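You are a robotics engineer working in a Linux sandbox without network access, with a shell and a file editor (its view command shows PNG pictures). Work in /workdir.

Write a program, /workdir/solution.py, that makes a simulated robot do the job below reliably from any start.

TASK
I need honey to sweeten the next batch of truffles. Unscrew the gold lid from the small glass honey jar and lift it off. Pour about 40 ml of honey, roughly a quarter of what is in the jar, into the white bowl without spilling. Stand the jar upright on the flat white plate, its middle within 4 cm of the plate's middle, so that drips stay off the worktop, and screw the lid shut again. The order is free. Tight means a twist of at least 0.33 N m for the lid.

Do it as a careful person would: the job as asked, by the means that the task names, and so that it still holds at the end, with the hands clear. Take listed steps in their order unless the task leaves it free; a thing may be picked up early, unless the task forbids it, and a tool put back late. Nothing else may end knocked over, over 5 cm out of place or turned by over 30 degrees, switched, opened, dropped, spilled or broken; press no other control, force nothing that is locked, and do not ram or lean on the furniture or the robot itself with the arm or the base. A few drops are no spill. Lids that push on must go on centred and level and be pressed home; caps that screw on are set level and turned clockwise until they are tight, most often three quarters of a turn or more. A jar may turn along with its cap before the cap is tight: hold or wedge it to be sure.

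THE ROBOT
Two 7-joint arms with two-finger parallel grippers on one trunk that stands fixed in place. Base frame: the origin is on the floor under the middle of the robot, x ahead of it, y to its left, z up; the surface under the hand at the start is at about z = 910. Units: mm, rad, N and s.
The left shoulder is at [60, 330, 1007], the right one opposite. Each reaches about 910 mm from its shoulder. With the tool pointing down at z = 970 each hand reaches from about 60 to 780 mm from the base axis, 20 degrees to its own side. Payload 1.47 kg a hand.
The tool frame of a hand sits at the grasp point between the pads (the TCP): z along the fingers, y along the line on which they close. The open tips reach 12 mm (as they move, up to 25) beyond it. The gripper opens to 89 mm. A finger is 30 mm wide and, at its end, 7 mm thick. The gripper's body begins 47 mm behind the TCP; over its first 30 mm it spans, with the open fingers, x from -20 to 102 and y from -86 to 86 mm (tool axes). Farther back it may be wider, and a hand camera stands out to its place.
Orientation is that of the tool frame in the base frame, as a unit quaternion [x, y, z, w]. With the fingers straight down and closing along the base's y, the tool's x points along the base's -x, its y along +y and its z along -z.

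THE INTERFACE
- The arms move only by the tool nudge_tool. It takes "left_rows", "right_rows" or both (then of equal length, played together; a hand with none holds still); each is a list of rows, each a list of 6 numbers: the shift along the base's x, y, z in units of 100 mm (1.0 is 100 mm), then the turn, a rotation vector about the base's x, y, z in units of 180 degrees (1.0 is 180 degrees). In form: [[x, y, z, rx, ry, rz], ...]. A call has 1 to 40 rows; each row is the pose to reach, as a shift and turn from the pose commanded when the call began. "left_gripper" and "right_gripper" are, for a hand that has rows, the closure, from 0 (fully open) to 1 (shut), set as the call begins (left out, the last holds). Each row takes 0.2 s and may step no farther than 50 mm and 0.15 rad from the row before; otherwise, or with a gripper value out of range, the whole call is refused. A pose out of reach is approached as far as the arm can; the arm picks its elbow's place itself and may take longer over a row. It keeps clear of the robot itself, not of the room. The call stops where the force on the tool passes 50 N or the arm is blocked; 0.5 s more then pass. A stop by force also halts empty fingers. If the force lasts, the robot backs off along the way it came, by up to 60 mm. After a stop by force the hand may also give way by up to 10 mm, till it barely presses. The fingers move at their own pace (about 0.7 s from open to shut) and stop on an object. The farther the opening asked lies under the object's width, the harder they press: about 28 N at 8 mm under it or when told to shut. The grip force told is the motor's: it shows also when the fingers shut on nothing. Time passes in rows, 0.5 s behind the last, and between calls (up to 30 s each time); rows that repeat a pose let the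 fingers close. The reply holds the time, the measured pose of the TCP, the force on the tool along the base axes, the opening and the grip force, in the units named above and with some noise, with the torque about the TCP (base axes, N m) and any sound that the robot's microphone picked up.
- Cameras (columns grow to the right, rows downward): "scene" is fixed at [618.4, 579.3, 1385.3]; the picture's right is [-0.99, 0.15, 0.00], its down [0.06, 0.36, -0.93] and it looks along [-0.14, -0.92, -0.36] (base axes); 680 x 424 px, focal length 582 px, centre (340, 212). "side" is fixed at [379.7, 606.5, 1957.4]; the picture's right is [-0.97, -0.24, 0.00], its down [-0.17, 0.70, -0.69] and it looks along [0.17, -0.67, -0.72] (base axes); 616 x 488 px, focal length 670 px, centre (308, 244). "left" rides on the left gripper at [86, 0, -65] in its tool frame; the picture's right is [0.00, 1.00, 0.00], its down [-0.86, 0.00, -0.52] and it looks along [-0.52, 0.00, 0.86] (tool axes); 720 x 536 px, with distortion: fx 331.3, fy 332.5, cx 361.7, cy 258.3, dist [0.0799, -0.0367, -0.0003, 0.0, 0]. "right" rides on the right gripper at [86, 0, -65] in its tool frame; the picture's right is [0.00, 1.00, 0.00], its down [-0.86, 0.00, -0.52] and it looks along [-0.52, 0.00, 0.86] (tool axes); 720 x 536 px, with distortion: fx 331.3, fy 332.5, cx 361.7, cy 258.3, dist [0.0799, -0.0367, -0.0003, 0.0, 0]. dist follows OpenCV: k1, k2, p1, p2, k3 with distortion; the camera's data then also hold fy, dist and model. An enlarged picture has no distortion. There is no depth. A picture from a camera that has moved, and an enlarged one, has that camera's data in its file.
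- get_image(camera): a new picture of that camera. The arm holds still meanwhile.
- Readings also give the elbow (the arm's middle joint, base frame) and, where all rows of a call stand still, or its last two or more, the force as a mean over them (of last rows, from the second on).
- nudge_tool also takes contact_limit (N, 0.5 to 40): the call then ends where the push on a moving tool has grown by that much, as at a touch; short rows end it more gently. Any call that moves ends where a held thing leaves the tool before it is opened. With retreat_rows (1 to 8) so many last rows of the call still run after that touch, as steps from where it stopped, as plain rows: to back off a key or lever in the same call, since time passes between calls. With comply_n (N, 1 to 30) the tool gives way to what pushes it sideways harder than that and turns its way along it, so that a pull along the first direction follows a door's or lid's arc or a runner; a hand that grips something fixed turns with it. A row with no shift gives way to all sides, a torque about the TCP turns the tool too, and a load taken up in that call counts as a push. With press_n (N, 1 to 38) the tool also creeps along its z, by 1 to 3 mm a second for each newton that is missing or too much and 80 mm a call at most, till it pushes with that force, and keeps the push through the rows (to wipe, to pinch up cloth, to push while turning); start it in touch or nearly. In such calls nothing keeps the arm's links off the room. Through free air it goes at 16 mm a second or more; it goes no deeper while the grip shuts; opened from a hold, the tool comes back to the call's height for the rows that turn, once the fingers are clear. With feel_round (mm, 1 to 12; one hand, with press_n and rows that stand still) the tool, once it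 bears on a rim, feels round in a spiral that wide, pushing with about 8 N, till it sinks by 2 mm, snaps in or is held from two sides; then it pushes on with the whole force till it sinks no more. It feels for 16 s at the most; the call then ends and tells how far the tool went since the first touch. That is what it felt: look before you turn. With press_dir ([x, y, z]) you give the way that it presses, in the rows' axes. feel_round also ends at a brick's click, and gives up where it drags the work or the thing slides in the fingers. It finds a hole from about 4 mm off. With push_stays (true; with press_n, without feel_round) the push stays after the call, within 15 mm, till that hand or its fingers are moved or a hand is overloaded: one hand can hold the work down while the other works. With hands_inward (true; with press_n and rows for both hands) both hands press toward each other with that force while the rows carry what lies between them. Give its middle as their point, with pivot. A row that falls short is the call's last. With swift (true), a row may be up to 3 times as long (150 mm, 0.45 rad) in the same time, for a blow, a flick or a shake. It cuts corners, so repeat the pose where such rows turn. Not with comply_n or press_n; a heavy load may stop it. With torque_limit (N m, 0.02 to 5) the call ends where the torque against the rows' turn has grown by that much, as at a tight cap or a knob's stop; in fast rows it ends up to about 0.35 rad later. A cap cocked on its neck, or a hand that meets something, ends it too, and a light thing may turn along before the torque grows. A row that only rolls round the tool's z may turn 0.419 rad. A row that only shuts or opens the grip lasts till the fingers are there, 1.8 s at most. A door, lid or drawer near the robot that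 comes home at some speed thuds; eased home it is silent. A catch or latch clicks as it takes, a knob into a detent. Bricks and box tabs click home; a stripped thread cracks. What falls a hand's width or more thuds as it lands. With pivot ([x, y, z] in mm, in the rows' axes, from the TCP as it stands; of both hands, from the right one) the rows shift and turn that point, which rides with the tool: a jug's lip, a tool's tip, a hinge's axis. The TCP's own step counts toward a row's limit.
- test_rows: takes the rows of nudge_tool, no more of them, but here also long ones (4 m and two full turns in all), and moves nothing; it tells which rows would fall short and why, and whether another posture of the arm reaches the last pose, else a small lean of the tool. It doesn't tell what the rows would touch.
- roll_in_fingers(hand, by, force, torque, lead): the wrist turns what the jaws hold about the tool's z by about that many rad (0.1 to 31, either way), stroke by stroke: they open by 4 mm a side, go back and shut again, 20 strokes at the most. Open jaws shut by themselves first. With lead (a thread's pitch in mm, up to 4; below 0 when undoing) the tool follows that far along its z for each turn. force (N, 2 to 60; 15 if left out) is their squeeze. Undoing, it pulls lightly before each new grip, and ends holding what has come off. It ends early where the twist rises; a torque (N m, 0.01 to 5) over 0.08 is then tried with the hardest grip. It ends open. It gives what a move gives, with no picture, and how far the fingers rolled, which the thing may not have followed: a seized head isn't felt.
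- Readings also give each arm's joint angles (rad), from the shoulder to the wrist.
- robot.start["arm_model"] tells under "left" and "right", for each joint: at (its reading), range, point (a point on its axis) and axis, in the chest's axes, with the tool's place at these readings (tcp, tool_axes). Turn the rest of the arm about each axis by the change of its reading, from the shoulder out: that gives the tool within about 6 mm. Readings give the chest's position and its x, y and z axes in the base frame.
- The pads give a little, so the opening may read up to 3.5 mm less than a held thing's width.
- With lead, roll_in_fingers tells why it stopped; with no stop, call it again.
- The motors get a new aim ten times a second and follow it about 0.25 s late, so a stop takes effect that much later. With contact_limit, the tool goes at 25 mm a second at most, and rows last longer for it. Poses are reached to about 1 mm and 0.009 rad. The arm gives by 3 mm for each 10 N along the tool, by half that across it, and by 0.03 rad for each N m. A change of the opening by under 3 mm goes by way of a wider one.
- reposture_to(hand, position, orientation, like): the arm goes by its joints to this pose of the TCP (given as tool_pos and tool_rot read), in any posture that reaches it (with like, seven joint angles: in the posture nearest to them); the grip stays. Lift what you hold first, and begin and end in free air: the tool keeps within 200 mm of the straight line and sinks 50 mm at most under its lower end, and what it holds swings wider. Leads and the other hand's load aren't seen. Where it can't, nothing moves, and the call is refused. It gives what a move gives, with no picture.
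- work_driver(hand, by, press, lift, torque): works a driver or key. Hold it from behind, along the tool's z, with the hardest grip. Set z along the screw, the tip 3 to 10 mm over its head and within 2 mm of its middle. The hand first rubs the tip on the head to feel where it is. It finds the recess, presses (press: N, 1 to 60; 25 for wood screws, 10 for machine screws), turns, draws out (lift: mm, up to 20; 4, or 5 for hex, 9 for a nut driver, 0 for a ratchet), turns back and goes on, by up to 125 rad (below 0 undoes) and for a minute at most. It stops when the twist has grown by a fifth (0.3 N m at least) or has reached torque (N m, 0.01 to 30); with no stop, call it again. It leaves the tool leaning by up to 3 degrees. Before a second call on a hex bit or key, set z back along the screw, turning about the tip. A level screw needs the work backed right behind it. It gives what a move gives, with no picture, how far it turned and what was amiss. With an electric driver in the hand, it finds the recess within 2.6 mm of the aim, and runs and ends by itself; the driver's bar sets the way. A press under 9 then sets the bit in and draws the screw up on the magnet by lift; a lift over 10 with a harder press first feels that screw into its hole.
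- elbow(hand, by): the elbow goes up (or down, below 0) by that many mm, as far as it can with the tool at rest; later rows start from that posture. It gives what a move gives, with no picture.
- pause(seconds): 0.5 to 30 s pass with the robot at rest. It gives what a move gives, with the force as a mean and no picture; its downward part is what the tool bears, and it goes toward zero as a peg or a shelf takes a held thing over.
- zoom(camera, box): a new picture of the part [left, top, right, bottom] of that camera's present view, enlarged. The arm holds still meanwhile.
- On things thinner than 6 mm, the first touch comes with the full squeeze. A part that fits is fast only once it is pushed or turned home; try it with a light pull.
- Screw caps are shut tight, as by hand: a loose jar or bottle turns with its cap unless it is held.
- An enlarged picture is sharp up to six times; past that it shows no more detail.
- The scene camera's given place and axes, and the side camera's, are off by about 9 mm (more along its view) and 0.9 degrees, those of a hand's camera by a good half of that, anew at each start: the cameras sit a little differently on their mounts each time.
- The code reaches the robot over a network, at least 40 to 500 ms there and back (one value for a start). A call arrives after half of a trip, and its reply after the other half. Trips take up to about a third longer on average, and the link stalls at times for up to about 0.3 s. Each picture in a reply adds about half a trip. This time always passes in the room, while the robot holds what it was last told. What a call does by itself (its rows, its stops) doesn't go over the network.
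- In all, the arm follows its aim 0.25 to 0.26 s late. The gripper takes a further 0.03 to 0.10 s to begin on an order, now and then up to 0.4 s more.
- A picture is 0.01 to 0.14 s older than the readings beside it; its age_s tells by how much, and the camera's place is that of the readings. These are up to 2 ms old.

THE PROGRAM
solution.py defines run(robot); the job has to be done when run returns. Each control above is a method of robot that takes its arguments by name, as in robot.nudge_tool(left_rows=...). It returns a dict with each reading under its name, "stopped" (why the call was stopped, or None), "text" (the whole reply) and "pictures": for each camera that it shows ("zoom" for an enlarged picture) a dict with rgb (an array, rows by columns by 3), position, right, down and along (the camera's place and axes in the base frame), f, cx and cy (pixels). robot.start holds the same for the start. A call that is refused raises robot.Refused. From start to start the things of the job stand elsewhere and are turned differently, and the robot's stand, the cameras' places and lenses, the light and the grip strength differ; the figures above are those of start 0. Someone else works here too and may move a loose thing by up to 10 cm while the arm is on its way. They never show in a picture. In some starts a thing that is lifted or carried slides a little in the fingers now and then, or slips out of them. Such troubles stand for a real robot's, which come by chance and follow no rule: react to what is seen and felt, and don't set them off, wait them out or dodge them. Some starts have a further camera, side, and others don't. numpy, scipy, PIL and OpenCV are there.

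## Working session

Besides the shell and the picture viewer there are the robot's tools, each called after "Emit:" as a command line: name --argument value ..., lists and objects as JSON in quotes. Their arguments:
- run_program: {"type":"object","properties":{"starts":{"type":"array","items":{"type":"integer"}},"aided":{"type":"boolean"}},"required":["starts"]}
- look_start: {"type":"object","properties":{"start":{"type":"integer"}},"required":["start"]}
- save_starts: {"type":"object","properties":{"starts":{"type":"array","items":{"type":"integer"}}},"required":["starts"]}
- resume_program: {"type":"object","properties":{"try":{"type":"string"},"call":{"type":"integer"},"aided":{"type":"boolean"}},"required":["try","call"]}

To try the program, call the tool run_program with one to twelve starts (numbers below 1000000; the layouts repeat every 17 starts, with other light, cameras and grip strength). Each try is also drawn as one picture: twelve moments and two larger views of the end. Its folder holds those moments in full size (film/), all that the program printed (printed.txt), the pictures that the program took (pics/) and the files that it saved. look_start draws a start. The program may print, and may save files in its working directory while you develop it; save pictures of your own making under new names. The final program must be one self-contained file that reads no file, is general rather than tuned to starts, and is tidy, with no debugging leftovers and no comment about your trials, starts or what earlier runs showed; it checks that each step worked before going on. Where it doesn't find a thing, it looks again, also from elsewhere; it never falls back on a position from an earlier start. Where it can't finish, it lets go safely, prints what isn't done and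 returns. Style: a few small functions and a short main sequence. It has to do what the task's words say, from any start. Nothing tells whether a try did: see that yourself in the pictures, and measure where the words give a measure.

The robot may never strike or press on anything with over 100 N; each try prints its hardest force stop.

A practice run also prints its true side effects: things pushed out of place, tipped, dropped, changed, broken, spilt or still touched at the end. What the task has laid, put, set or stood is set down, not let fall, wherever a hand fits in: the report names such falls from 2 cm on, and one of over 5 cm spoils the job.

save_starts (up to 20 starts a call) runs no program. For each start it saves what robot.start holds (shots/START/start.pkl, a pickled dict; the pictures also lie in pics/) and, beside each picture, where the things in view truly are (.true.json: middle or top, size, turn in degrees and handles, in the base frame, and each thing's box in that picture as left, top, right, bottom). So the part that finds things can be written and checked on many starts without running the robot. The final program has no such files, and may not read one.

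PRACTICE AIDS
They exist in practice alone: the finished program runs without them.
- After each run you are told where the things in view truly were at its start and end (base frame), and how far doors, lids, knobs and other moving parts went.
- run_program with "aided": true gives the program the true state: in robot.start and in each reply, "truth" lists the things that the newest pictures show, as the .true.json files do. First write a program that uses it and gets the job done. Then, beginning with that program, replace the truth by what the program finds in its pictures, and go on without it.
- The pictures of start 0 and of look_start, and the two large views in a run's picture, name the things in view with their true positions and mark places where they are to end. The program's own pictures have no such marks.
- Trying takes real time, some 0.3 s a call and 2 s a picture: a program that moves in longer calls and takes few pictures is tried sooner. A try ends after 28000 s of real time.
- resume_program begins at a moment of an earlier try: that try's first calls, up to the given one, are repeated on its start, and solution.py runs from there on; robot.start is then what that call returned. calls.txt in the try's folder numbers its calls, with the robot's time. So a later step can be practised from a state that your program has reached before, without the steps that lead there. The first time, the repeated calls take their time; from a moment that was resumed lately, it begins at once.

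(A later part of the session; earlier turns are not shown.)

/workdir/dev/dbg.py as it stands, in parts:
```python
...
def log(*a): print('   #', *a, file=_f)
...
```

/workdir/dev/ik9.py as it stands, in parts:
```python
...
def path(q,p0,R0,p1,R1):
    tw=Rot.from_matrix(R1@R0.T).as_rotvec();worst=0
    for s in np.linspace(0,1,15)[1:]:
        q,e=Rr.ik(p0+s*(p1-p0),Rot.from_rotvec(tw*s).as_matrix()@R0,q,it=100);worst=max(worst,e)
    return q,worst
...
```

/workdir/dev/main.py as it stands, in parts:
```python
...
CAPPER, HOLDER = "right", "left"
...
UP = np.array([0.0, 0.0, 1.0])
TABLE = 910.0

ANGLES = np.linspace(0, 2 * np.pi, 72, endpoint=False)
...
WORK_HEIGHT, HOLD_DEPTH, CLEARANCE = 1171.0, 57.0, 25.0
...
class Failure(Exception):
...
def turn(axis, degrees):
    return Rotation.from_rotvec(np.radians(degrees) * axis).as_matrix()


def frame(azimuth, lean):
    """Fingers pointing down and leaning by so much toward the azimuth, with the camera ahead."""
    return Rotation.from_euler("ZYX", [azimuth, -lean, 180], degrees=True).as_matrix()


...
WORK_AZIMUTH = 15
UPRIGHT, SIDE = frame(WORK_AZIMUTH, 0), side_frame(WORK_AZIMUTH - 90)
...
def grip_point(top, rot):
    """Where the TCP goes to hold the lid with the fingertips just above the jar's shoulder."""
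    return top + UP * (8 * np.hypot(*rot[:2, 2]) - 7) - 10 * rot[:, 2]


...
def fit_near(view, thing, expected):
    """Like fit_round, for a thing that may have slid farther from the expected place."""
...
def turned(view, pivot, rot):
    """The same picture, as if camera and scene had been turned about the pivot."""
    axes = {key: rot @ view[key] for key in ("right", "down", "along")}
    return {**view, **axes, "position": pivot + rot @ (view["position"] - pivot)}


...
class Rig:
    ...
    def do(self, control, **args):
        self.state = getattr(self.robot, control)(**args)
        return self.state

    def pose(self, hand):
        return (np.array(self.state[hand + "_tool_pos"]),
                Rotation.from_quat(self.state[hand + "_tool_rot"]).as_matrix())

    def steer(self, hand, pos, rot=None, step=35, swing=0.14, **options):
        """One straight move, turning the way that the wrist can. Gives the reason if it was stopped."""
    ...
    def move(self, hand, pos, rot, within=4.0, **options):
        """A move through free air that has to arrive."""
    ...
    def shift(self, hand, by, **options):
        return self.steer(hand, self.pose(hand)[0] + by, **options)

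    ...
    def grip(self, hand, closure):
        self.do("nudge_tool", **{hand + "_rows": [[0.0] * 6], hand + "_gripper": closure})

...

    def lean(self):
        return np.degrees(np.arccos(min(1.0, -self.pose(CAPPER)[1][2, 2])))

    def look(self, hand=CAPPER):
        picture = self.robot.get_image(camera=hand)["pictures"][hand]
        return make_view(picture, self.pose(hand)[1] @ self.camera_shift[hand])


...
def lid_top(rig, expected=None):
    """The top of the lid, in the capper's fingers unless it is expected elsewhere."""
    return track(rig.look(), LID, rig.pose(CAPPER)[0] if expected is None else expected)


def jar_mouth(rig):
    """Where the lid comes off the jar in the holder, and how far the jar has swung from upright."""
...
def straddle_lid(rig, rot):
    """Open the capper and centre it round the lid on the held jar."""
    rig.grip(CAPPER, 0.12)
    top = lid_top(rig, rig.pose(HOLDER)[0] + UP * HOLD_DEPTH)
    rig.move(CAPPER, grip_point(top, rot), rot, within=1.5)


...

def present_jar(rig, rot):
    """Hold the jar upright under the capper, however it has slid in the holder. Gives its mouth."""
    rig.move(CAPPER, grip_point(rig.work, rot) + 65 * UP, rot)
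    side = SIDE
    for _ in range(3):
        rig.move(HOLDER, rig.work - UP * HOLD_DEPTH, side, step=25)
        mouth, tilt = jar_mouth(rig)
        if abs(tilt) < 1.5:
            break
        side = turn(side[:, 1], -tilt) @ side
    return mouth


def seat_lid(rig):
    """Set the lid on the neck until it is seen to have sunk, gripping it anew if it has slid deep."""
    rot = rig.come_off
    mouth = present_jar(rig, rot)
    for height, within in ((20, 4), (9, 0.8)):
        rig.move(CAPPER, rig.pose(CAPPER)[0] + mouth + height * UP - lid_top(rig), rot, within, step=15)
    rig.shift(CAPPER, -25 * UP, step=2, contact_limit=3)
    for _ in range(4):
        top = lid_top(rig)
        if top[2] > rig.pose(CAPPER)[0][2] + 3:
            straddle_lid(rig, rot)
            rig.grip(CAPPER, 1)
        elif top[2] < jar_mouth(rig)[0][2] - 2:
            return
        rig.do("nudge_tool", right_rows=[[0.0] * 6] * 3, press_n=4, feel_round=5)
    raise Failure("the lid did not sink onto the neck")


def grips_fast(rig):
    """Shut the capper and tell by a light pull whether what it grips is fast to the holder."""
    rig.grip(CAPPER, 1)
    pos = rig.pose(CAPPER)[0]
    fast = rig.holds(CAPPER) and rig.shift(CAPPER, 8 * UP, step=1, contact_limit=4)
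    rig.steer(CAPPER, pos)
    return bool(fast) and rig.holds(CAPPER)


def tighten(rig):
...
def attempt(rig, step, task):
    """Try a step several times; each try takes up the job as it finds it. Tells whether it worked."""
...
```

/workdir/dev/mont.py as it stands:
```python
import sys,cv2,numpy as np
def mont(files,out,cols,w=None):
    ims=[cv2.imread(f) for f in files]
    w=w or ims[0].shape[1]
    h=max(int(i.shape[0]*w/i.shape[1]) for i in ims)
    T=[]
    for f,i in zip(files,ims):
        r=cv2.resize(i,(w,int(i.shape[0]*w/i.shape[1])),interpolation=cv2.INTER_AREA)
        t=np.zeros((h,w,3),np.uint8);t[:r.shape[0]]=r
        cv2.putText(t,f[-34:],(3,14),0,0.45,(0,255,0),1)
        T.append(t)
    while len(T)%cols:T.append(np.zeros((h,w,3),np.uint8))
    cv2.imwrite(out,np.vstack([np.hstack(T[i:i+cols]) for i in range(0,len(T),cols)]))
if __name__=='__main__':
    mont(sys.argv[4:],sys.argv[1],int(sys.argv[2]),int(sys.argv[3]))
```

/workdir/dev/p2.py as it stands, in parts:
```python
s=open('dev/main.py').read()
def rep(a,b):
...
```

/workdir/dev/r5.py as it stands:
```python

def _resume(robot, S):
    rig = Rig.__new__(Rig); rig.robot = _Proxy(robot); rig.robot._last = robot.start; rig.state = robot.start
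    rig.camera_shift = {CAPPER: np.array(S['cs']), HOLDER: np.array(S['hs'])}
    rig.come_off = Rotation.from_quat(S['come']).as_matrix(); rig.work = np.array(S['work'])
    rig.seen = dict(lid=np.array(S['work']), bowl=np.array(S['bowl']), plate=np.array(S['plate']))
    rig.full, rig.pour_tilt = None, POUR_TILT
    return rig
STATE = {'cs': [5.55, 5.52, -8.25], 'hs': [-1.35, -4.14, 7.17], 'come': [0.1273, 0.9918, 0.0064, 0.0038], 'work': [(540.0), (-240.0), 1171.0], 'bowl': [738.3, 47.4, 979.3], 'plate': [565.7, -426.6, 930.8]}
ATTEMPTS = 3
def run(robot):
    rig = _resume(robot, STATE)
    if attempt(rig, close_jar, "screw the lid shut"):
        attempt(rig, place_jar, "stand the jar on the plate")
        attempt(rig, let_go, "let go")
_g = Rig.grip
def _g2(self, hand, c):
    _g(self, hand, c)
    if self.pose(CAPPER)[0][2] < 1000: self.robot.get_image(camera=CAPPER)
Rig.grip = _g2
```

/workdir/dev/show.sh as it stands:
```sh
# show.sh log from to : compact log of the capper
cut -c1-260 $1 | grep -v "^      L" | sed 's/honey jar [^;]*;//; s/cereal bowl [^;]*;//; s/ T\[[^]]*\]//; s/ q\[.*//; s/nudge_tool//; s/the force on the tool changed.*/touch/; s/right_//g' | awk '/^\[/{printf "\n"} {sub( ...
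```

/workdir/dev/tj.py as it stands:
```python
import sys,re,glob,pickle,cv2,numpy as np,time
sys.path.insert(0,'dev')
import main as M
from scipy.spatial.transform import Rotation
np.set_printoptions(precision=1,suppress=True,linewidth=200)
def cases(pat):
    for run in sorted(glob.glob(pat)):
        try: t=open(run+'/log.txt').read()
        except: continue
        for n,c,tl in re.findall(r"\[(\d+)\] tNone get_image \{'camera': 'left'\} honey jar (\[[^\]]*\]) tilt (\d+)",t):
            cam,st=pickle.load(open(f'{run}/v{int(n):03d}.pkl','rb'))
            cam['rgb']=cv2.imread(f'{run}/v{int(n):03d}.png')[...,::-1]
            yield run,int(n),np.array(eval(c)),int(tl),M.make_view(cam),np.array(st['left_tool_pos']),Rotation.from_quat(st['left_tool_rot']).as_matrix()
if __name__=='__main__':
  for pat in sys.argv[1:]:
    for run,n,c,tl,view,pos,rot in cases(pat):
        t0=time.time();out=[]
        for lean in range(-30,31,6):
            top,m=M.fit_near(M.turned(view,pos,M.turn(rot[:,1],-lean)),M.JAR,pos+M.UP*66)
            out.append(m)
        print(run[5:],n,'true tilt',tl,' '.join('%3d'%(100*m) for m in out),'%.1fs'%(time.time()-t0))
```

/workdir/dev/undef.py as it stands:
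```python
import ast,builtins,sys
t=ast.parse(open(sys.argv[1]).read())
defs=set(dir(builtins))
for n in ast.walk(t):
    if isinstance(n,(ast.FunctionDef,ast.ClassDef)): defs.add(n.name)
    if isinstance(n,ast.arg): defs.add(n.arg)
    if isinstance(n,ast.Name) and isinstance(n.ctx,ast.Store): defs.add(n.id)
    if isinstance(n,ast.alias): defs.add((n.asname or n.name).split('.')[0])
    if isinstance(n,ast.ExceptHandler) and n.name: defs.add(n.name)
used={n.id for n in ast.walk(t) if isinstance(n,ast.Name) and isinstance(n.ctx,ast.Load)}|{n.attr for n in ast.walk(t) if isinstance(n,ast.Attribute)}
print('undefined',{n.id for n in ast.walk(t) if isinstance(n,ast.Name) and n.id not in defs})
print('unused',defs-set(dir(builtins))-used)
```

```bash
cd /workdir; cut -c1-200 runs/042_start126/log.txt | grep -v "fit_round\|fit_sides" | sed 's/cereal bowl [^;]*;//' | head -150
```

```text
[1] t352.8 nudge_tool {'right_rows': 1, 'right_gripper': 0}
      L p[520.0, -200.1, 1114.0] F[0.16, 0.31, -3.66] T[0.02, -0.03, -0.02] w69.2 g27.3 q[0.6 0.3 0.1 1.8 2.2 0.8 0.7]
      R p[518.9, -201.0, 1238.9] F[0.26, -0.01, -0.11] T[0.02, -0.01, -0.02] w89.2 g0.0 q[ 0.6  0.2 -0.4  1.   0.1  2.  -0. ]
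[2] t354.2 nudge_tool {'right_rows': 3}
      L p[520.3, -199.8, 1113.3] F[0.1, -0.4, -3.7] T[-0.02, 0.0, -0.02] w69.2 g28.1 q[0.6 0.3 0.1 1.8 2.2 0.8 0.7]
      R p[518.1, -202.6, 1271.1] F[0.5, 0.5, -0.4] T[0.0, -0.01, -0.02] w89.2 g0.1 q[ 0.4  0.5 -0.4  0.4  0.2  2.3 -0.1]
      right hand out of reach, approached as far as the arm can: row 2 (row 2: the arm is stretched; short by 18.0 mm and 0.0 rad)
[3] t355.4 nudge_tool {'right_rows': 1}
      L p[520.1, -199.9, 1113.4] F[0.1, 0.3, -3.2] T[0.01, 0.04, 0.0] w69.2 g27.9 q[0.6 0.3 0.1 1.8 2.2 0.8 0.7]
      R p[520.8, -200.8, 1240.3] F[0.2, -0.2, 0.6] T[-0.01, -0.02, 0.02] w89.2 g0.1 q[ 0.5  0.2 -0.4  0.9  0.1  2.  -0. ]
[4] t356.4 nudge_tool {'left_rows': 1}
      L p[520.2, -200.0, 1113.7] F[1.2, 0.0, -4.0] T[-0.02, 0.0, 0.02] w69.2 g27.9 q[0.6 0.3 0.1 1.8 2.2 0.8 0.7]
      R p[521.0, -200.4, 1240.1] F[0.8, 0.1, 0.0] T[-0.01, -0.02, 0.0] w89.2 g0.2 q[ 0.5  0.2 -0.4  0.9  0.1  2.  -0. ]
[5] tNone get_image {'camera': 'left'} honey jar [518.0, -192.0, 1121.0] tilt 26 yaw -35.0;  lid [512.0, -172.0, 1163.0] tilt 26 yaw -130.0;
   # jar_mouth (array([ 513.7, -165.9, 1176.1]), np.float64(-24.826865695709376))
[6] t361.1 nudge_tool {'left_rows': 4}
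      L p[519.9, -200.5, 1115.4] F[-0.1, -0.7, -3.9] T[0.0, -0.01, -0.02] w69.2 g28.0 q[0.7 0.2 0.1 1.7 1.4 0.5 1.6]
      R p[521.0, -200.4, 1240.1] F[-0.6, -0.1, -0.2] T[-0.01, -0.02, 0.03] w89.2 g0.1 q[ 0.5  0.2 -0.4  0.9  0.1  2.  -0. ]
[7] tNone get_image {'camera': 'left'} honey jar [519.0, -196.0, 1124.0] tilt 2 yaw -39.0;  lid [517.0, -195.0, 1171.0] tilt 2 yaw -128.0;
   # jar_mouth (array([ 520.5, -192.5, 1186.7]), np.float64(-1.6013108206033255))
[8] t364.5 nudge_tool {'left_rows': 1}
      L p[519.6, -199.9, 1114.4] F[0.4, -0.3, -3.8] T[0.0, 0.01, 0.03] w69.2 g28.0 q[0.7 0.2 0.1 1.7 1.3 0.4 1.6]
      R p[520.9, -200.4, 1240.1] F[-0.2, 0.3, 0.6] T[-0.01, 0.02, 0.02] w89.2 g0.1 q[ 0.5  0.2 -0.4  0.9  0.1  2.  -0. ]
[9] tNone get_image {'camera': 'left'} honey jar [518.0, -196.0, 1124.0] tilt 1 yaw -38.0;  lid [518.0, -196.0, 1171.0] tilt 1 yaw -127.0;
   # jar_mouth (array([ 520.9, -195. , 1185.6]), np.float64(0.7229590266053734))
   # present_jar [ 520.9 -195.  1185.6]
[10] tNone get_image {'camera': 'right'} honey jar [518.0, -196.0, 1124.0] tilt 1 yaw -38.0;  lid [518.0, -196.0, 1171.0] tilt 1 yaw -127.0;
   # lid_on_neck True
[11] t368.6 nudge_tool {'right_rows': 1, 'right_gripper': 0.12}
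      L p[519.7, -200.0, 1114.1] F[-0.11, -0.02, -3.61] T[0.02, -0.01, -0.04] w69.2 g28.1 q[0.7 0.2 0.1 1.7 1.3 0.4 1.6]
      R p[521.0, -200.4, 1240.0] F[0.11, 0.18, -0.06] T[-0.02, 0.02, -0.03] w78.8 g0.0 q[ 0.5  0.2 -0.4  0.9  0.1  2.  -0. ]
[12] tNone get_image {'camera': 'right'} honey jar [518.0, -196.0, 1124.0] tilt 1 yaw -38.0;  lid [518.0, -196.0, 1171.0] tilt 1 yaw -127.0;
[13] t370.5 nudge_tool {'right_rows': 2}
      L p[519.2, -201.1, 1105.5] F[-1.5, 0.7, -10.7] T[-0.49, -0.17, 0.06] w69.2 g27.7 q[0.7 0.3 0.1 1.7 1.3 0.4 1.6]
      R p[516.8, -193.4, 1189.0] F[0.0, -1.8, 5.3] T[0.08, 0.01, 0.01] w81.0 g2.5 q[ 0.6  0.1 -0.3  1.3  0.   1.7  0. ]
[14] t371.5 nudge_tool {'right_rows': 1}
      L p[521.6, -198.5, 1110.4] F[1.2, 2.0, -12.8] T[-0.65, -0.08, -0.07] w69.2 g28.2 q[0.7 0.2 0.1 1.7 1.3 0.4 1.6]
      R p[518.6, -197.8, 1177.5] F[-1.1, -2.2, 9.8] T[0.48, 0.14, 0.03] w80.9 g2.6 q[ 0.6  0.1 -0.3  1.3  0.   1.7  0. ]
[15] t372.5 nudge_tool {'right_rows': 1}
      L p[520.9, -198.5, 1112.3] F[-0.5, 3.5, -11.1] T[-0.61, -0.11, -0.04] w69.2 g28.6 q[0.7 0.2 0.1 1.7 1.3 0.5 1.6]
      R p[518.5, -197.6, 1178.9] F[0.2, -3.8, 8.3] T[0.41, 0.12, 0.0] w80.3 g1.1 q[ 0.6  0.1 -0.3  1.3  0.   1.7 -0. ]
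[16] t373.5 nudge_tool {'right_rows': 1}
      L p[521.3, -197.6, 1113.6] F[0.8, 4.5, -9.8] T[-0.69, -0.06, -0.08] w69.2 g28.3 q[0.7 0.2 0.1 1.7 1.3 0.5 1.6]
      R p[518.3, -196.1, 1180.3] F[-0.8, -4.2, 6.9] T[0.42, 0.06, 0.08] w80.2 g0.4 q[ 0.6  0.1 -0.3  1.3  0.   1.7  0. ]
[17] t398.2 roll_in_fingers {'hand': 'right', 'by': -12, 'force': 28, 'torque': 2, 'lead': -3}
      L p[520.0, -199.8, 1113.6] F[-0.46, -0.16, -5.17] T[-0.05, -0.02, 0.01] w69.2 g27.2 q[0.7 0.2 0.1 1.7 1.3 0.4 1.6]
      R p[523.5, -214.0, 1201.4] F[0.39, 0.3, 1.78] T[0.0, -0.01, 0.02] w0.0 g21.5 q[ 0.5  0.1 -0.3  1.2  0.   1.8 -1.3]
      fingers rolled: -1.1
      strokes: 2
      stopped: the grip shut on nothing
   # unscrew FAILURE the lid did not come off
   # STEP close_jar FAILED the lid did not come off
[18] t400.0 nudge_tool {'right_rows': 1, 'right_gripper': 0}
      L p[520.0, -199.7, 1113.7] F[0.06, -0.15, -3.77] T[-0.01, 0.0, 0.02] w68.9 g28.3 q[0.7 0.2 0.1 1.7 1.3 0.4 1.6]
      R p[523.6, -214.1, 1200.9] F[0.02, -0.1, 0.32] T[0.01, 0.0, 0.01] w88.3 g0.0 q[ 0.5  0.1 -0.3  1.2  0.   1.8 -1.3]
[19] t401.6 nudge_tool {'right_rows': 3}
      L p[520.1, -199.6, 1113.7] F[0.6, -0.6, -3.9] T[0.01, 0.01, 0.0] w68.9 g28.3 q[0.7 0.2 0.1 1.7 1.3 0.4 1.6]
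      R p[523.0, -214.2, 1271.6] F[0.2, -0.5, -0.5] T[0.03, -0.01, 0.02] w88.3 g0.0 q[ 0.3  0.5 -0.3  0.4  0.1  2.2 -1.4]
      right hand out of reach, approached as far as the arm can: row 3 (row 3: the arm is stretched; short by 5.0 mm and 0.0 rad)
[20] t404.4 nudge_tool {'right_rows': 10}
      L p[520.0, -199.8, 1113.8] F[-0.2, 0.9, -3.0] T[-0.05, 0.01, 0.01] w68.9 g27.8 q[0.7 0.2 0.1 1.7 1.3 0.4 1.6]
      R p[519.3, -200.8, 1238.9] F[0.3, -0.3, 0.7] T[-0.01, -0.04, -0.03] w88.3 g0.0 q[ 0.5  0.2 -0.3  0.9  0.1  2.  -0. ]
[21] t406.0 nudge_tool {'left_rows': 4}
      L p[520.5, -200.9, 1114.6] F[0.5, 0.7, -3.8] T[0.01, 0.01, 0.0] w68.9 g27.4 q[0.6 0.3 0.2 1.8 2.2 0.7 0.7]
      R p[519.3, -200.5, 1238.8] F[0.5, -0.6, -0.1] T[0.04, 0.0, 0.0] w88.3 g0.0 q[ 0.5  0.2 -0.3  0.9  0.1  2.  -0. ]
[22] tNone get_image {'camera': 'left'} honey jar [518.0, -193.0, 1121.0] tilt 26 yaw -35.0;  lid [512.0, -173.0, 1163.0] tilt 26 yaw -123.0;
   # jar_mouth (array([ 513.7, -167.2, 1175.7]), np.float64(-24.5277686706613))
[23] t410.3 nudge_tool {'left_rows': 4}
      L p[519.5, -198.9, 1113.5] F[-0.1, 0.0, -3.3] T[-0.02, 0.01, 0.02] w68.9 g27.6 q[0.7 0.2 0.1 1.7 1.4 0.4 1.5]
      R p[519.4, -200.5, 1238.7] F[0.4, -0.4, -0.7] T[0.02, 0.03, -0.02] w88.3 g0.1 q[ 0.5  0.2 -0.3  0.9  0.1  2.  -0. ]
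[24] tNone get_image {'camera': 'left'} honey jar [518.0, -195.0, 1122.0] tilt 2 yaw -39.0;  lid [517.0, -194.0, 1169.0] tilt 2 yaw -120.0;
   # jar_mouth (array([ 520. , -191.4, 1184.3]), np.float64(-1.5310210718249762))
[25] t413.7 nudge_tool {'left_rows': 1}
      L p[520.0, -199.6, 1113.5] F[-0.5, 0.8, -3.5] T[0.01, -0.04, -0.02] w68.9 g27.9 q[0.7 0.2 0.1 1.7 1.3 0.4 1.6]
      R p[519.3, -200.5, 1238.8] F[-0.3, -0.8, 0.0] T[0.0, -0.01, -0.01] w88.3 g0.1 q[ 0.5  0.2 -0.3  0.9  0.1  2.  -0. ]
[26] tNone get_image {'camera': 'left'} honey jar [519.0, -196.0, 1123.0] tilt 0 yaw -38.0;  lid [519.0, -196.0, 1170.0] tilt 0 yaw -120.0;
   # jar_mouth (array([ 520.9, -194.7, 1184.8]), np.float64(0.49996911332917193))
   # present_jar [ 520.9 -194.7 1184.8]
[27] tNone get_image {'camera': 'right'} honey jar [519.0, -196.0, 1123.0] tilt 0 yaw -38.0;  lid [518.0, -196.0, 1170.0] tilt 0 yaw -120.0;
   # lid_on_neck True
[28] t417.8 nudge_tool {'right_rows': 1, 'right_gripper': 0.12}
      L p[519.7, -199.7, 1113.6] F[-0.03, -0.09, -3.77] T[-0.02, -0.01, -0.01] w68.9 g27.8 q[0.7 0.2 0.1 1.7 1.3 0.4 1.6]
      R p[519.4, -200.5, 1238.7] F[0.02, -0.18, 0.18] T[0.04, 0.03, 0.01] w78.4 g0.0 q[ 0.5  0.2 -0.3  0.9  0.1  2.  -0. ]
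[29] tNone get_image {'camera': 'right'} honey jar [519.0, -196.0, 1123.0] tilt 0 yaw -38.0;  lid [518.0, -196.0, 1170.0] tilt 0 yaw -120.0;
[30] t419.7 nudge_tool {'right_rows': 2}
      L p[518.4, -202.0, 1103.1] F[0.6, -1.7, -18.7] T[-0.67, -0.18, 0.02] w68.9 g28.0 q[0.7 0.3 0.1 1.7 1.4 0.4 1.6]
      R p[517.7, -193.6, 1190.8] F[-1.5, 2.1, 16.4] T[0.7, 0.15, -0.03] w81.9 g5.9 q[ 0.5  0.1 -0.3  1.3  0.1  1.7  0. ]
[31] t420.7 nudge_tool {'right_rows': 1}
      L p[520.8, -199.1, 1108.8] F[0.5, 3.0, -14.6] T[-0.75, -0.13, -0.03] w68.9 g27.7 q[0.7 0.3 0.1 1.7 1.3 0.4 1.6]
      R p[520.1, -197.9, 1175.6] F[-0.8, -1.2, 10.2] T[0.54, 0.17, 0.03] w81.2 g2.9 q[ 0.5  0.1 -0.3  1.3  0.   1.7  0. ]
[32] t421.7 nudge_tool {'right_rows': 1}
      L p[521.0, -198.3, 1112.4] F[-0.6, 4.4, -10.6] T[-0.73, -0.16, 0.03] w68.9 g27.9 q[0.7 0.2 0.1 1.7 1.3 0.4 1.6]
      R p[519.6, -196.3, 1178.3] F[0.7, -4.0, 7.9] T[0.42, 0.17, 0.03] w80.5 g1.1 q[ 0.5  0.1 -0.3  1.3  0.   1.7  0. ]
[33] t422.7 nudge_tool {'right_rows': 1}
      L p[521.0, -198.1, 1113.0] F[-1.2, 5.4, -10.7] T[-0.75, -0.2, 0.05] w68.9 g28.2 q[0.7 0.2 0.1 1.7 1.3 0.4 1.6]
      R p[519.6, -195.9, 1179.2] F[0.7, -5.1, 6.6] T[0.39, 0.1, -0.06] w79.5 g0.4 q[ 0.5  0.1 -0.3  1.3  0.   1.7  0. ]
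[34] t439.8 roll_in_fingers {'hand': 'right', 'by': -12, 'force': 28, 'torque': 2, 'lead': -3}
      L p[520.7, -199.5, 1113.8] F[-0.36, -0.46, -4.56] T[-0.01, 0.02, 0.03] w68.9 g28.0 q[0.7 0.2 0.1 1.7 1.3 0.4 1.6]
      R p[523.3, -219.8, 1201.3] F[0.24, 0.68, 1.15] T[0.0, 0.01, -0.05] w0.0 g22.5 q[ 0.5  0.1 -0.3  1.2  0.   1.8 -0.1]
      fingers rolled: -0.035
      strokes: 1
      stopped: the grip shut on nothing
   # unscrew FAILURE the lid did not come off
   # STEP close_jar FAILED the lid did not come off
[35] t441.4 nudge_tool {'right_rows': 1, 'right_gripper': 0}
      L p[520.6, -199.5, 1113.9] F[-0.25, 0.23, -3.74] T[-0.01, 0.01, 0.01] w68.9 g27.2 q[0.7 0.2 0.1 1.7 1.3 0.4 1.6]
      R p[523.5, -220.3, 1201.5] F[0.02, -0.13, -0.05] T[0.02, 0.02, -0.02] w88.9 g0.2 q[ 0.5  0.1 -0.3  1.2  0.   1.8 -0.1]
[36] t443.9 nudge_tool {'right_rows': 3}
      L p[520.6, -199.2, 1113.9] F[-0.9, 0.0, -4.3] T[-0.04, 0.04, 0.0] w68.9 g28.0 q[0.7 0.2 0.1 1.7 1.3 0.4 1.6]
      R p[521.6, -216.0, 1273.3] F[0.2, 0.9, -0.3] T[-0.08, 0.03, -0.02] w88.9 g0.0 q[ 0.4  0.5 -0.7  0.4  0.4  2.3 -0.3]
[37] t445.1 nudge_tool {'right_rows': 2}
      L p[520.2, -199.8, 1113.9] F[-1.0, -0.3, -3.6] T[-0.02, -0.04, 0.0] w68.9 g28.1 q[0.7 0.2 0.1 1.7 1.3 0.4 1.6]
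      R p[519.0, -201.8, 1242.6] F[0.6, -1.1, 1.3] T[0.01, -0.05, 0.03] w88.9 g0.1 q[ 0.8  0.3 -0.9  0.9  0.3  2.  -0.1]
[38] t446.2 nudge_tool {'right_rows': 1}
      L p[520.3, -199.7, 1114.0] F[-0.8, 0.5, -3.2] T[-0.03, 0.01, -0.03] w68.9 g27.7 q[0.7 0.2 0.1 1.7 1.3 0.4 1.6]
      R p[521.0, -199.9, 1237.9] F[-0.3, -0.2, -0.1] T[0.0, 0.04, -0.04] w88.9 g0.0 q[ 0.9  0.3 -0.9  0.9  0.3  2.  -0.1]
[39] t447.8 nudge_tool {'left_rows': 4}
      L p[519.0, -200.0, 1113.8] F[0.5, -0.3, -4.2] T[-0.01, -0.02, 0.01] w68.9 g28.2 q[0.5 0.3 0.2 1.8 2.2 0.7 0.7]
      R p[521.0, -199.7, 1238.0] F[-0.2, -0.5, -0.5] T[0.01, 0.02, -0.02] w88.9 g0.1 q[ 0.9  0.3 -0.9  0.9  0.3  2.  -0.1]
[40] tNone get_image {'camera': 'left'} honey jar [517.0, -192.0, 1120.0] tilt 26 yaw -35.0;  lid [512.0, -173.0, 1163.0] tilt 26 yaw -128.0;
   # jar_mouth (array([ 512.9, -166.9, 1175.5]), np.float64(-24.528771422206))
[41] t452.2 nudge_tool {'left_rows': 4}
      L p[521.4, -200.6, 1114.6] F[0.7, 1.9, -3.5] T[-0.03, 0.0, -0.02] w68.9 g27.8 q[0.6 0.3 0.2 1.7 1.4 0.4 1.5]
      R p[521.1, -199.6, 1238.0] F[0.1, 0.4, -0.4] T[-0.02, -0.01, -0.01] w88.9 g0.0 q[ 0.9  0.3 -0.9  0.9  0.3  2.  -0.1]
[42] tNone get_image {'camera': 'left'} honey jar [520.0, -196.0, 1122.0] tilt 2 yaw -38.0;  lid [519.0, -194.0, 1169.0] tilt 2 yaw -125.0;
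   # jar_mouth (array([ 537.6, -211.4, 1187.6]), -6.0)
[43] t455.9 nudge_tool {'left_rows': 1}
      L p[519.5, -199.3, 1113.6] F[-0.5, -0.2, -4.3] T[-0.03, 0.01, 0.02] w68.9 g28.0 q[0.7 0.3 0.1 1.7 1.1 0.5 1.8]
      R p[521.0, -199.7, 1238.0] F[-0.5, 0.4, 0.0] T[0.01, 0.0, 0.02] w88.9 g0.2 q[ 0.9  0.3 -0.9  0.9  0.3  2.  -0.1]
[44] tNone get_image {'camera': 'left'} honey jar [518.0, -196.0, 1123.0] tilt 5 yaw -38.0;  lid [520.0, -200.0, 1170.0] tilt 5 yaw -125.0;
   # jar_mouth FAILURE the jar is not seen at the hand
   # present_jar FAILURE the jar is not seen at the hand
   # lid_on_neck FAILURE the jar is not seen at the hand
   # STEP close_jar FAILED the jar is not seen at the hand
```

View /workdir/runs/042_start126/film.png

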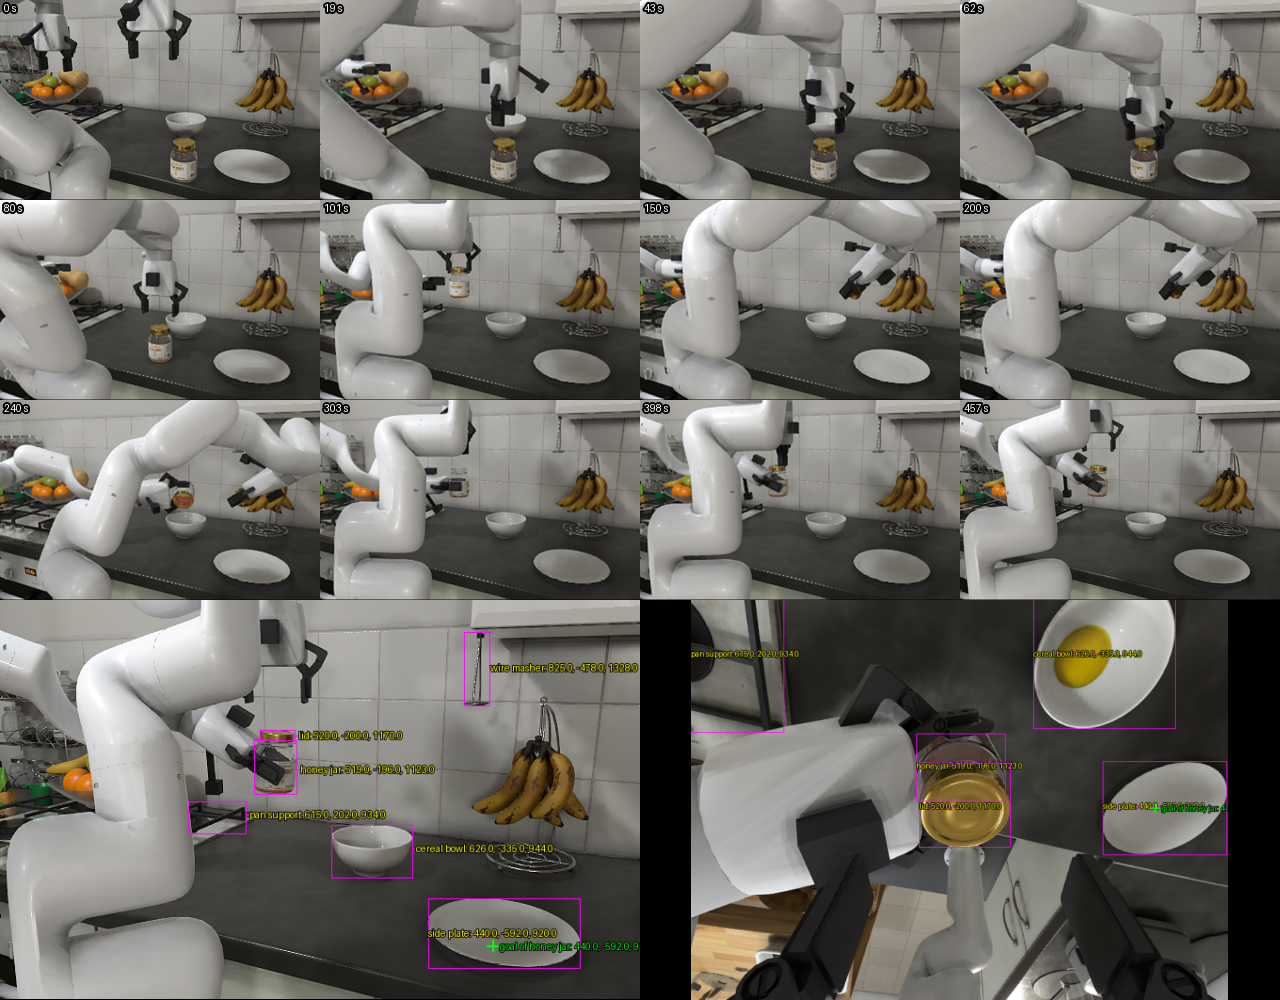

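```bash
cd /workdir && python dev/mont.py /tmp/m1.png 3 420 runs/042_start126/v0{07,42,44}.png; python - <<'EOF'
import sys; sys.path.insert(0,'dev')
import main as M, numpy as np
from tj import cases
for run,n,c,tl,view,pos,rot in cases('runs/042_start126'):
    o=[M.fit_near(M.turned(view,pos,M.turn(rot[:,1],-s)),M.JAR,pos+M.UP*66) for s in range(-30,31,3)]
    print(n,tl,' '.join('%3d'%(100*m) for t,m in o))
    if n in (42,44): print([np.round(t-pos-M.UP*66).tolist() for t,m in o[7:14]])
EOF
```

```text
5 26  51  48  43  43  31  31  24  26   0  31  29  24  17  24  24  19   0  24  21  24  21
7 2  31  29  26  29  36  48  60  36  34  63  58  53  36   0   0  17  26  24   0  29  39
9 1  34  34  21  26  26  36  29  39   0  46  29  34  26  34  21  24  24   0   0  41  31
22 26  36  51  41  46  29  36  21  21  29  19   0  24   0   0  17  21  24  19   0  17   0
24 2  19  29  26   0  41  31  46  46  46  68  51  51   0  26  26  21  26  21  29  34  29
26 0  36  36  26  26  31  34  26  53  48   0  48  36  39  24  21  21  29  29   0  29  31
40 26  48  51  56  31  29  34  21  21  29  24  29  26  21  24   0  19  21   0  17  21  17
42 2  26  29  34  24  21  48  39  29  53  60  53  51  21   0   0  21  21  24  29  29  26
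[[-4.0, 2.0, -1.0], [-6.0, 4.0, -1.0], [11.0, -24.0, 1.0], [11.0, -24.0, 2.0], [-5.0, 1.0, -2.0], [0.0, -8.0, 7.0], [0.0, -9.0, 14.0]]
44 5  24  26  21  19  19  31   0   0  41   0  34   0  36  19  34  21   0  14  17  17   0
[[-10.0, -1.0, 2.0], [-8.0, 9.0, 2.0], [-4.0, -23.0, -2.0], [2.0, -18.0, -19.0], [-0.0, 3.0, -2.0], [-8.0, -12.0, 0.0], [-4.0, -2.0, -0.0]]
```

View /tmp/m1.png

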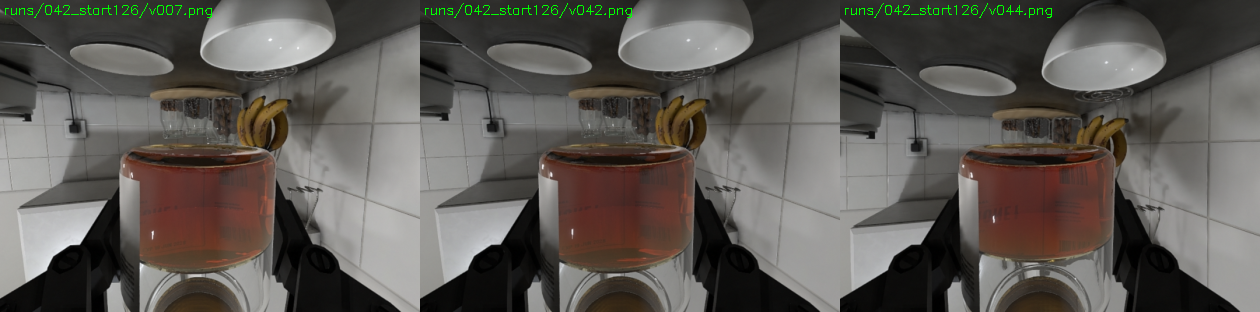

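```bash
cd /workdir && n=$(grep -n "^\[97\]" runs/041_start120/log.txt | cut -d: -f1); m=$(grep -n "^\[131\]" runs/041_start120/log.txt | cut -d: -f1); sed -n ${n},${m}p runs/041_start120/log.txt | grep -v "fit_round\|fit_sides" | sed 's/cereal bowl [^;]*;//; s/ q\[.*//' | cut -c1-170; python dev/rebuild.py runs/041_start120; grep -n "locate bowl\|locate plate\|clear_spot" runs/041_start120/log.txt
```

```text
[97] t240.3 nudge_tool {'right_rows': 14}
      L p[519.2, 149.4, 1148.1] F[0.0, -0.3, -3.9] T[0.0, 0.01, 0.01] w67.4 g27.9
      R p[519.2, -181.1, 1239.0] F[0.0, -0.7, -0.1] T[0.0, -0.01, -0.01] w58.2 g26.3
[98] t243.9 nudge_tool {'left_rows': 14}
      L p[520.8, -179.7, 1116.0] F[0.0, 0.4, -4.2] T[-0.03, 0.01, -0.01] w67.4 g28.2
      R p[519.1, -181.2, 1238.7] F[0.7, 1.0, 0.1] T[-0.01, 0.0, 0.01] w58.2 g26.1
[99] tNone get_image {'camera': 'left'} honey jar [520.0, -179.0, 1115.0] tilt 11 yaw 89.0;  lid [519.0, -181.0, 1242.0] tilt 1 yaw 72.0;
   # jar_mouth (array([ 517.8, -169.7, 1173. ]), np.float64(-9.605335798779162))
[100] t247.6 nudge_tool {'left_rows': 2}
      L p[518.3, -180.6, 1114.2] F[-0.2, 0.0, -3.6] T[0.02, -0.04, 0.05] w67.4 g27.8
      R p[519.1, -181.1, 1238.8] F[0.7, 0.1, -0.5] T[0.0, 0.02, 0.0] w58.2 g26.1
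[101] tNone get_image {'camera': 'left'} honey jar [519.0, -180.0, 1114.0] tilt 2 yaw 90.0;  lid [519.0, -181.0, 1242.0] tilt 1 yaw 72.0;
   # jar_mouth (array([ 518.2, -178.9, 1172.8]), np.float64(-1.0855838608961892))
   # present_jar [ 518.2 -178.9 1172.8]
[102] tNone get_image {'camera': 'right'} honey jar [519.0, -179.0, 1113.0] tilt 2 yaw 90.0;  lid [519.0, -181.0, 1242.0] tilt 1 yaw 72.0;
[103] t252.1 nudge_tool {'right_rows': 4}
      L p[519.2, -180.1, 1114.0] F[0.2, 0.0, -3.5] T[-0.01, 0.01, 0.02] w67.4 g27.7
      R p[517.8, -178.0, 1185.2] F[0.4, -0.7, -0.1] T[-0.01, 0.02, 0.0] w58.2 g26.3
[104] tNone get_image {'camera': 'right'} honey jar [519.0, -179.0, 1113.0] tilt 2 yaw 90.0;  lid [518.0, -178.0, 1187.0] tilt 1 yaw 73.0;
[105] t253.4 nudge_tool {'right_rows': 1}
      L p[519.2, -180.1, 1114.0] F[0.1, -1.4, -3.1] T[0.0, -0.01, -0.04] w67.4 g28.5
      R p[517.3, -179.7, 1171.3] F[-0.1, -0.6, 0.6] T[-0.01, -0.02, 0.01] w58.2 g25.9
[106] t254.2 nudge_tool {'right_rows': 1}
      L p[519.4, -180.0, 1114.0] F[-0.5, 0.2, -3.9] T[0.0, 0.02, -0.01] w67.4 g28.3
      R p[518.8, -178.4, 1172.1] F[-0.2, -0.6, 0.5] T[0.0, 0.01, -0.01] w58.2 g25.6
[107] t255.0 nudge_tool {'right_rows': 1}
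      L p[519.3, -180.1, 1114.0] F[0.4, 0.0, -3.2] T[-0.01, -0.02, 0.0] w67.4 g28.1
      R p[516.9, -178.3, 1171.8] F[-0.6, 0.1, -0.6] T[-0.02, -0.01, 0.0] w58.2 g26.1
[108] t255.9 nudge_tool {'right_rows': 1}
      L p[519.2, -180.1, 1114.1] F[-0.5, -1.2, -3.0] T[0.02, -0.02, 0.0] w67.4 g27.8
      R p[517.1, -177.6, 1172.9] F[0.1, -0.4, 0.1] T[0.03, 0.0, -0.01] w58.2 g25.9
[109] t258.1 nudge_tool {'right_rows': 13, 'contact_limit': 3}
      L p[519.6, -179.3, 1113.1] F[0.6, 0.6, -4.4] T[0.0, 0.02, 0.02] w67.4 g27.6
      R p[518.2, -178.5, 1162.7] F[-0.1, -0.6, 1.2] T[-0.02, 0.01, 0.0] w58.2 g25.8
      stopped in row 8 (right hand): the force on the tool changed by as much as was asked; the commanded pose now lies on the row's line, as far along as the tool got
[110] tNone get_image {'camera': 'right'} honey jar [520.0, -179.0, 1112.0] tilt 2 yaw 90.0;  lid [518.0, -179.0, 1173.0] tilt 1 yaw 73.0;
[111] t259.7 nudge_tool {'right_rows': 1, 'right_gripper': 0.12}
      L p[519.8, -179.4, 1112.4] F[-0.06, 0.16, -3.36] T[0.03, 0.0, -0.01] w67.4 g27.8
      R p[518.3, -178.5, 1162.3] F[0.08, 0.16, -0.39] T[0.01, 0.0, 0.0] w77.8 g0.0
[112] tNone get_image {'camera': 'right'} honey jar [520.0, -179.0, 1112.0] tilt 2 yaw 90.0;  lid [520.0, -177.0, 1159.0] tilt 2 yaw 74.0;
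[113] t261.1 nudge_tool {'right_rows': 1}
      L p[519.8, -179.5, 1112.5] F[0.2, 0.3, -3.7] T[0.02, -0.01, -0.01] w67.4 g27.7
      R p[520.5, -177.4, 1168.3] F[0.0, 1.0, -0.2] T[0.01, 0.04, -0.01] w77.8 g0.0
[114] t262.6 nudge_tool {'right_rows': 1, 'right_gripper': 1}
      L p[519.8, -179.4, 1112.3] F[0.2, -0.14, -4.32] T[0.01, -0.04, -0.01] w67.4 g28.0
      R p[520.3, -177.3, 1169.7] F[-0.19, 0.02, 0.65] T[-0.07, 0.06, -0.01] w58.8 g27.6
[115] t279.8 nudge_tool {'right_rows': 3, 'press_n': 4, 'feel_round': 5}
      L p[519.9, -178.4, 1111.7] F[-0.46, -0.4, -7.29] T[-0.02, -0.08, -0.01] w67.4 g27.9
      R p[521.1, -179.7, 1169.1] F[0.42, 0.25, 3.86] T[-0.07, -0.04, 0.02] w58.8 g27.2
      the right tool went since the first touch: [0.7, -2.1, 0.3]
[116] tNone get_image {'camera': 'right'} honey jar [520.0, -180.0, 1111.0] tilt 1 yaw 90.0;  lid [520.0, -179.0, 1158.0] tilt 1 yaw 73.0;
[117] tNone get_image {'camera': 'left'} honey jar [520.0, -180.0, 1111.0] tilt 1 yaw 90.0;  lid [520.0, -179.0, 1158.0] tilt 1 yaw 73.0;
   # jar_mouth (array([ 520. , -180.3, 1169.7]), np.float64(-0.06411400577872102))
   # seat_lid None
[118] t300.2 roll_in_fingers {'hand': 'right', 'by': 12, 'force': 28, 'torque': 0.6, 'lead': 3}
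      L p[519.7, -179.5, 1112.4] F[-0.01, -0.24, -3.42] T[0.04, -0.02, 0.0] w67.4 g27.8
      R p[519.4, -180.8, 1167.1] F[-0.02, 0.12, -0.02] T[0.0, -0.02, 0.01] w72.9 g0.1
      fingers rolled: 4.573
      strokes: 3
      stopped: the twist at the wrist rose to the torque asked for
[119] t301.2 nudge_tool {'right_rows': 1, 'right_gripper': 0.12}
      L p[519.7, -179.5, 1112.4] F[0.24, -0.02, -3.29] T[0.02, -0.02, 0.03] w67.4 g28.0
      R p[519.4, -180.8, 1167.0] F[-0.11, 0.15, 0.24] T[0.0, -0.02, 0.02] w77.7 g0.0
[120] tNone get_image {'camera': 'right'} honey jar [520.0, -181.0, 1112.0] tilt 1 yaw 89.0;  lid [521.0, -181.0, 1156.0] tilt 1 yaw 165.0;
[121] t304.0 nudge_tool {'right_rows': 8}
      L p[519.7, -179.5, 1112.4] F[0.1, -0.5, -3.9] T[0.03, -0.03, -0.01] w67.4 g27.9
      R p[521.8, -182.0, 1167.0] F[-0.2, 0.1, -0.2] T[0.05, 0.03, 0.02] w77.7 g0.0
[122] t316.0 roll_in_fingers {'hand': 'right', 'by': 12, 'force': 28, 'torque': 0.6, 'lead': 3}
      L p[519.7, -179.5, 1112.4] F[-0.51, 0.05, -3.34] T[0.0, 0.01, 0.0] w67.4 g27.8
      R p[520.5, -181.5, 1166.9] F[0.51, 0.0, -0.05] T[0.0, 0.02, -0.01] w73.4 g0.0
      fingers rolled: 0.017
      strokes: 2
      stopped: the twist at the wrist rose to the torque asked for
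[123] t317.8 nudge_tool {'right_rows': 1, 'right_gripper': 1}
      L p[519.8, -179.4, 1112.3] F[0.18, 0.02, -3.49] T[0.02, 0.02, 0.0] w67.4 g28.2
      R p[520.6, -181.5, 1167.0] F[-0.16, -0.14, 0.46] T[0.0, 0.04, 0.03] w58.5 g27.8
[124] t319.6 nudge_tool {'right_rows': 9, 'contact_limit': 4}
      L p[520.1, -178.5, 1113.9] F[0.5, 0.0, -1.5] T[-0.01, -0.06, 0.01] w67.4 g27.9
      R p[521.0, -181.1, 1168.7] F[0.1, 0.3, -1.8] T[0.03, 0.02, 0.0] w58.5 g27.1
      stopped in row 6 (right hand): the force on the tool changed by as much as was asked; the commanded pose now lies on the row's line, as far along as the tool got
[125] t320.5 nudge_tool {'right_rows': 1}
      L p[519.4, -179.4, 1113.2] F[-1.8, 0.0, -4.5] T[0.07, -0.07, 0.04] w67.4 g28.0
      R p[520.0, -181.8, 1167.9] F[1.7, 0.3, 0.2] T[0.03, 0.02, -0.01] w58.5 g27.5
   # grips_fast True
   # tighten True
   # STEP close_jar done
[126] t321.5 nudge_tool {'right_rows': 1, 'right_gripper': 0.12}
      L p[520.2, -178.7, 1114.1] F[-0.31, 0.07, -4.0] T[0.03, 0.01, 0.0] w67.4 g28.1
      R p[520.3, -181.6, 1167.2] F[0.38, 0.2, 0.2] T[-0.01, -0.01, -0.02] w78.3 g0.0
[127] tNone get_image {'camera': 'right'} honey jar [521.0, -181.0, 1113.0] tilt 1 yaw 89.0;  lid [521.0, -181.0, 1158.0] tilt 1 yaw 163.0;
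[128] t323.2 nudge_tool {'right_rows': 2}
      L p[520.0, -178.9, 1114.0] F[0.5, -0.2, -1.8] T[0.02, 0.01, -0.01] w67.4 g28.6
      R p[519.5, -181.3, 1168.4] F[0.2, 0.2, 0.0] T[0.01, -0.01, 0.02] w78.3 g0.1
[129] t324.7 nudge_tool {'right_rows': 1, 'right_gripper': 1}
      L p[520.2, -178.9, 1113.9] F[0.14, -0.47, -3.73] T[-0.02, 0.01, -0.02] w67.4 g28.0
      R p[519.6, -181.1, 1168.7] F[-0.25, 0.41, 0.35] T[0.06, 0.0, 0.02] w58.8 g27.8
[130] t325.7 nudge_tool {'left_rows': 1, 'left_gripper': 0}
      L p[520.3, -179.0, 1114.3] F[0.07, -0.03, -0.73] T[0.03, -0.01, 0.0] w88.8 g0.0
      R p[519.8, -181.4, 1167.5] F[-0.07, 0.02, 0.22] T[-0.01, 0.0, 0.01] w58.8 g27.6
[131] t327.0 nudge_tool {'left_rows': 3}
STATE = {'cs': [0.75, -1.25, -8.89], 'hs': [1.76, -1.68, -0.44], 'come': [0.0476, 0.9988, 0.0075, 0.0076], 'work': [np.float64(520.0), np.float64(-180.0), 1171.0], 'bowl': [695.3, -143.1, 979.4], 'plate': [577.5, -411.5, 929.8]}
8:   # locate bowl None
12:   # locate bowl None
16:   # locate plate [ 578.4 -410.   920.6]
63:   # locate bowl None
71:   # locate bowl [ 695.3 -143.1  979.4]
79:   # locate plate [ 578.1 -409.7  929.9]
132:   # clear_spot [ 520. -180. 1171.]
236:   # locate bowl [ 696.  -142.6  978.7]
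285:   # locate bowl [ 695.4 -143.4  978.4]
577:   # locate plate [ 578.4 -410.7  929.7]
613:   # locate plate [ 578.1 -410.1  930.1]
```

```bash
cd /workdir && python - <<'EOF'
s=open('dev/main.py').read()
def rep(a,b):
    global s
    assert s.count(a)==1,a
    s=s.replace(a,b)
old=s[s.index('def present_jar(rig, rot):'):s.index('def grips_fast')]
rep(old,'''def present_jar(rig, rot):
    """Hold the jar upright under the capper, however it has slid in the holder. Gives its mouth."""
    rig.move(CAPPER, grip_point(rig.work, rot) + 65 * UP, rot)
    rig.move(HOLDER, rig.work - UP * HOLD_DEPTH, SIDE, step=25)
    pos, side = rig.pose(HOLDER)
    mouth, swing = jar_mouth(rig)
    if abs(swing) > 1.5:
        rig.move(HOLDER, pos, turn(side[:, 1], -swing) @ side)
    return rig.pose(HOLDER)[0] + rig.pose(HOLDER)[1] @ side.T @ (mouth - pos)


def lower_lid(rig, mouth, rot):
    for height, within in ((20, 4), (9, 0.8)):
        rig.move(CAPPER, rig.pose(CAPPER)[0] + mouth + height * UP - lid_top(rig), rot, within, step=15)
    rig.shift(CAPPER, -25 * UP, step=2, contact_limit=3)


def right_jar(rig, mouth):
    """Turn the holder level again while the lid, pressed over the neck, keeps the jar upright."""
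    lower_lid(rig, mouth, frame(WORK_AZIMUTH - 90, 0))
    rig.do("nudge_tool", right_rows=STILL, press_n=4, feel_round=5)
    rig.do("nudge_tool", right_rows=STILL, press_n=6, push_stays=True)
    rig.steer(HOLDER, rig.pose(HOLDER)[0], SIDE, swing=0.03)
    rig.shift(CAPPER, 30 * UP, step=5)


def seat_lid(rig):
    """Set the lid on the neck until it is seen to have sunk, gripping it anew if it has slid deep."""
    rot = rig.come_off
    mouth = present_jar(rig, rot)
    if rig.lean(HOLDER) < 83:  # the holder's body would be in the way of the turning fingers
        right_jar(rig, mouth)
        mouth = present_jar(rig, rot)
    lower_lid(rig, mouth, rot)
    for _ in range(4):
        top = lid_top(rig)
        if top[2] > rig.pose(CAPPER)[0][2] + 3:
            straddle_lid(rig, rot)
            rig.grip(CAPPER, 1)
        elif top[2] < jar_mouth(rig)[0][2] - 2:
            return
        rig.do("nudge_tool", right_rows=STILL, press_n=4, feel_round=5)
    raise Failure("the lid did not sink onto the neck")


''')
rep('''    def lean(self):
        return np.degrees(np.arccos(min(1.0, -self.pose(CAPPER)[1][2, 2])))''','''    def lean(self, hand=CAPPER):
        return np.degrees(np.arccos(min(1.0, -self.pose(hand)[1][2, 2])))''')
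rep('''TABLE = 910.0
''','''STILL = [[0.0] * 6] * 3
TABLE = 910.0
''')
rep('''{hand + "_rows": [[0.0] * 6], hand''','''{hand + "_rows": STILL[:1], hand''')
open('dev/main.py','w').write(s)
EOF
python dev/undef.py dev/main.py
(cat dev/main.py dev/dbg.py; sed -n 1,8p dev/r5.py; cat <<'EOF'
STATE = {'cs': [0.75, -1.25, -8.89], 'hs': [1.76, -1.68, -0.44], 'come': [0.0476, 0.9988, 0.0075, 0.0076], 'work': [520.0, -180.0, 1171.0], 'bowl': [695.3, -143.1, 979.4], 'plate': [577.5, -411.5, 929.8]}
ATTEMPTS = 3
def run(robot):
    rig = _resume(robot, STATE)
    # fixture: swing the jar further in the holder
    mouth = present_jar(rig, rig.come_off)
    lower_lid(rig, mouth, frame(WORK_AZIMUTH - 90, 0))
    rig.do("nudge_tool", right_rows=STILL, press_n=4, feel_round=5)
    rig.do("nudge_tool", right_rows=STILL, press_n=6, push_stays=True)
    rig.look()
    rig.steer(HOLDER, rig.pose(HOLDER)[0], turn(SIDE[:, 1], 24) @ SIDE, swing=0.03)
    rig.look()
    rig.shift(CAPPER, 30 * UP, step=5)
    log('FIXTURE done')
    if attempt(rig, close_jar, "screw the lid shut"):
        attempt(rig, place_jar, "stand the jar on the plate")
        attempt(rig, let_go, "let go")
EOF
) > solution.py
```

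```text
undefined set()
unused {'_', '__init__', 'run'}
```

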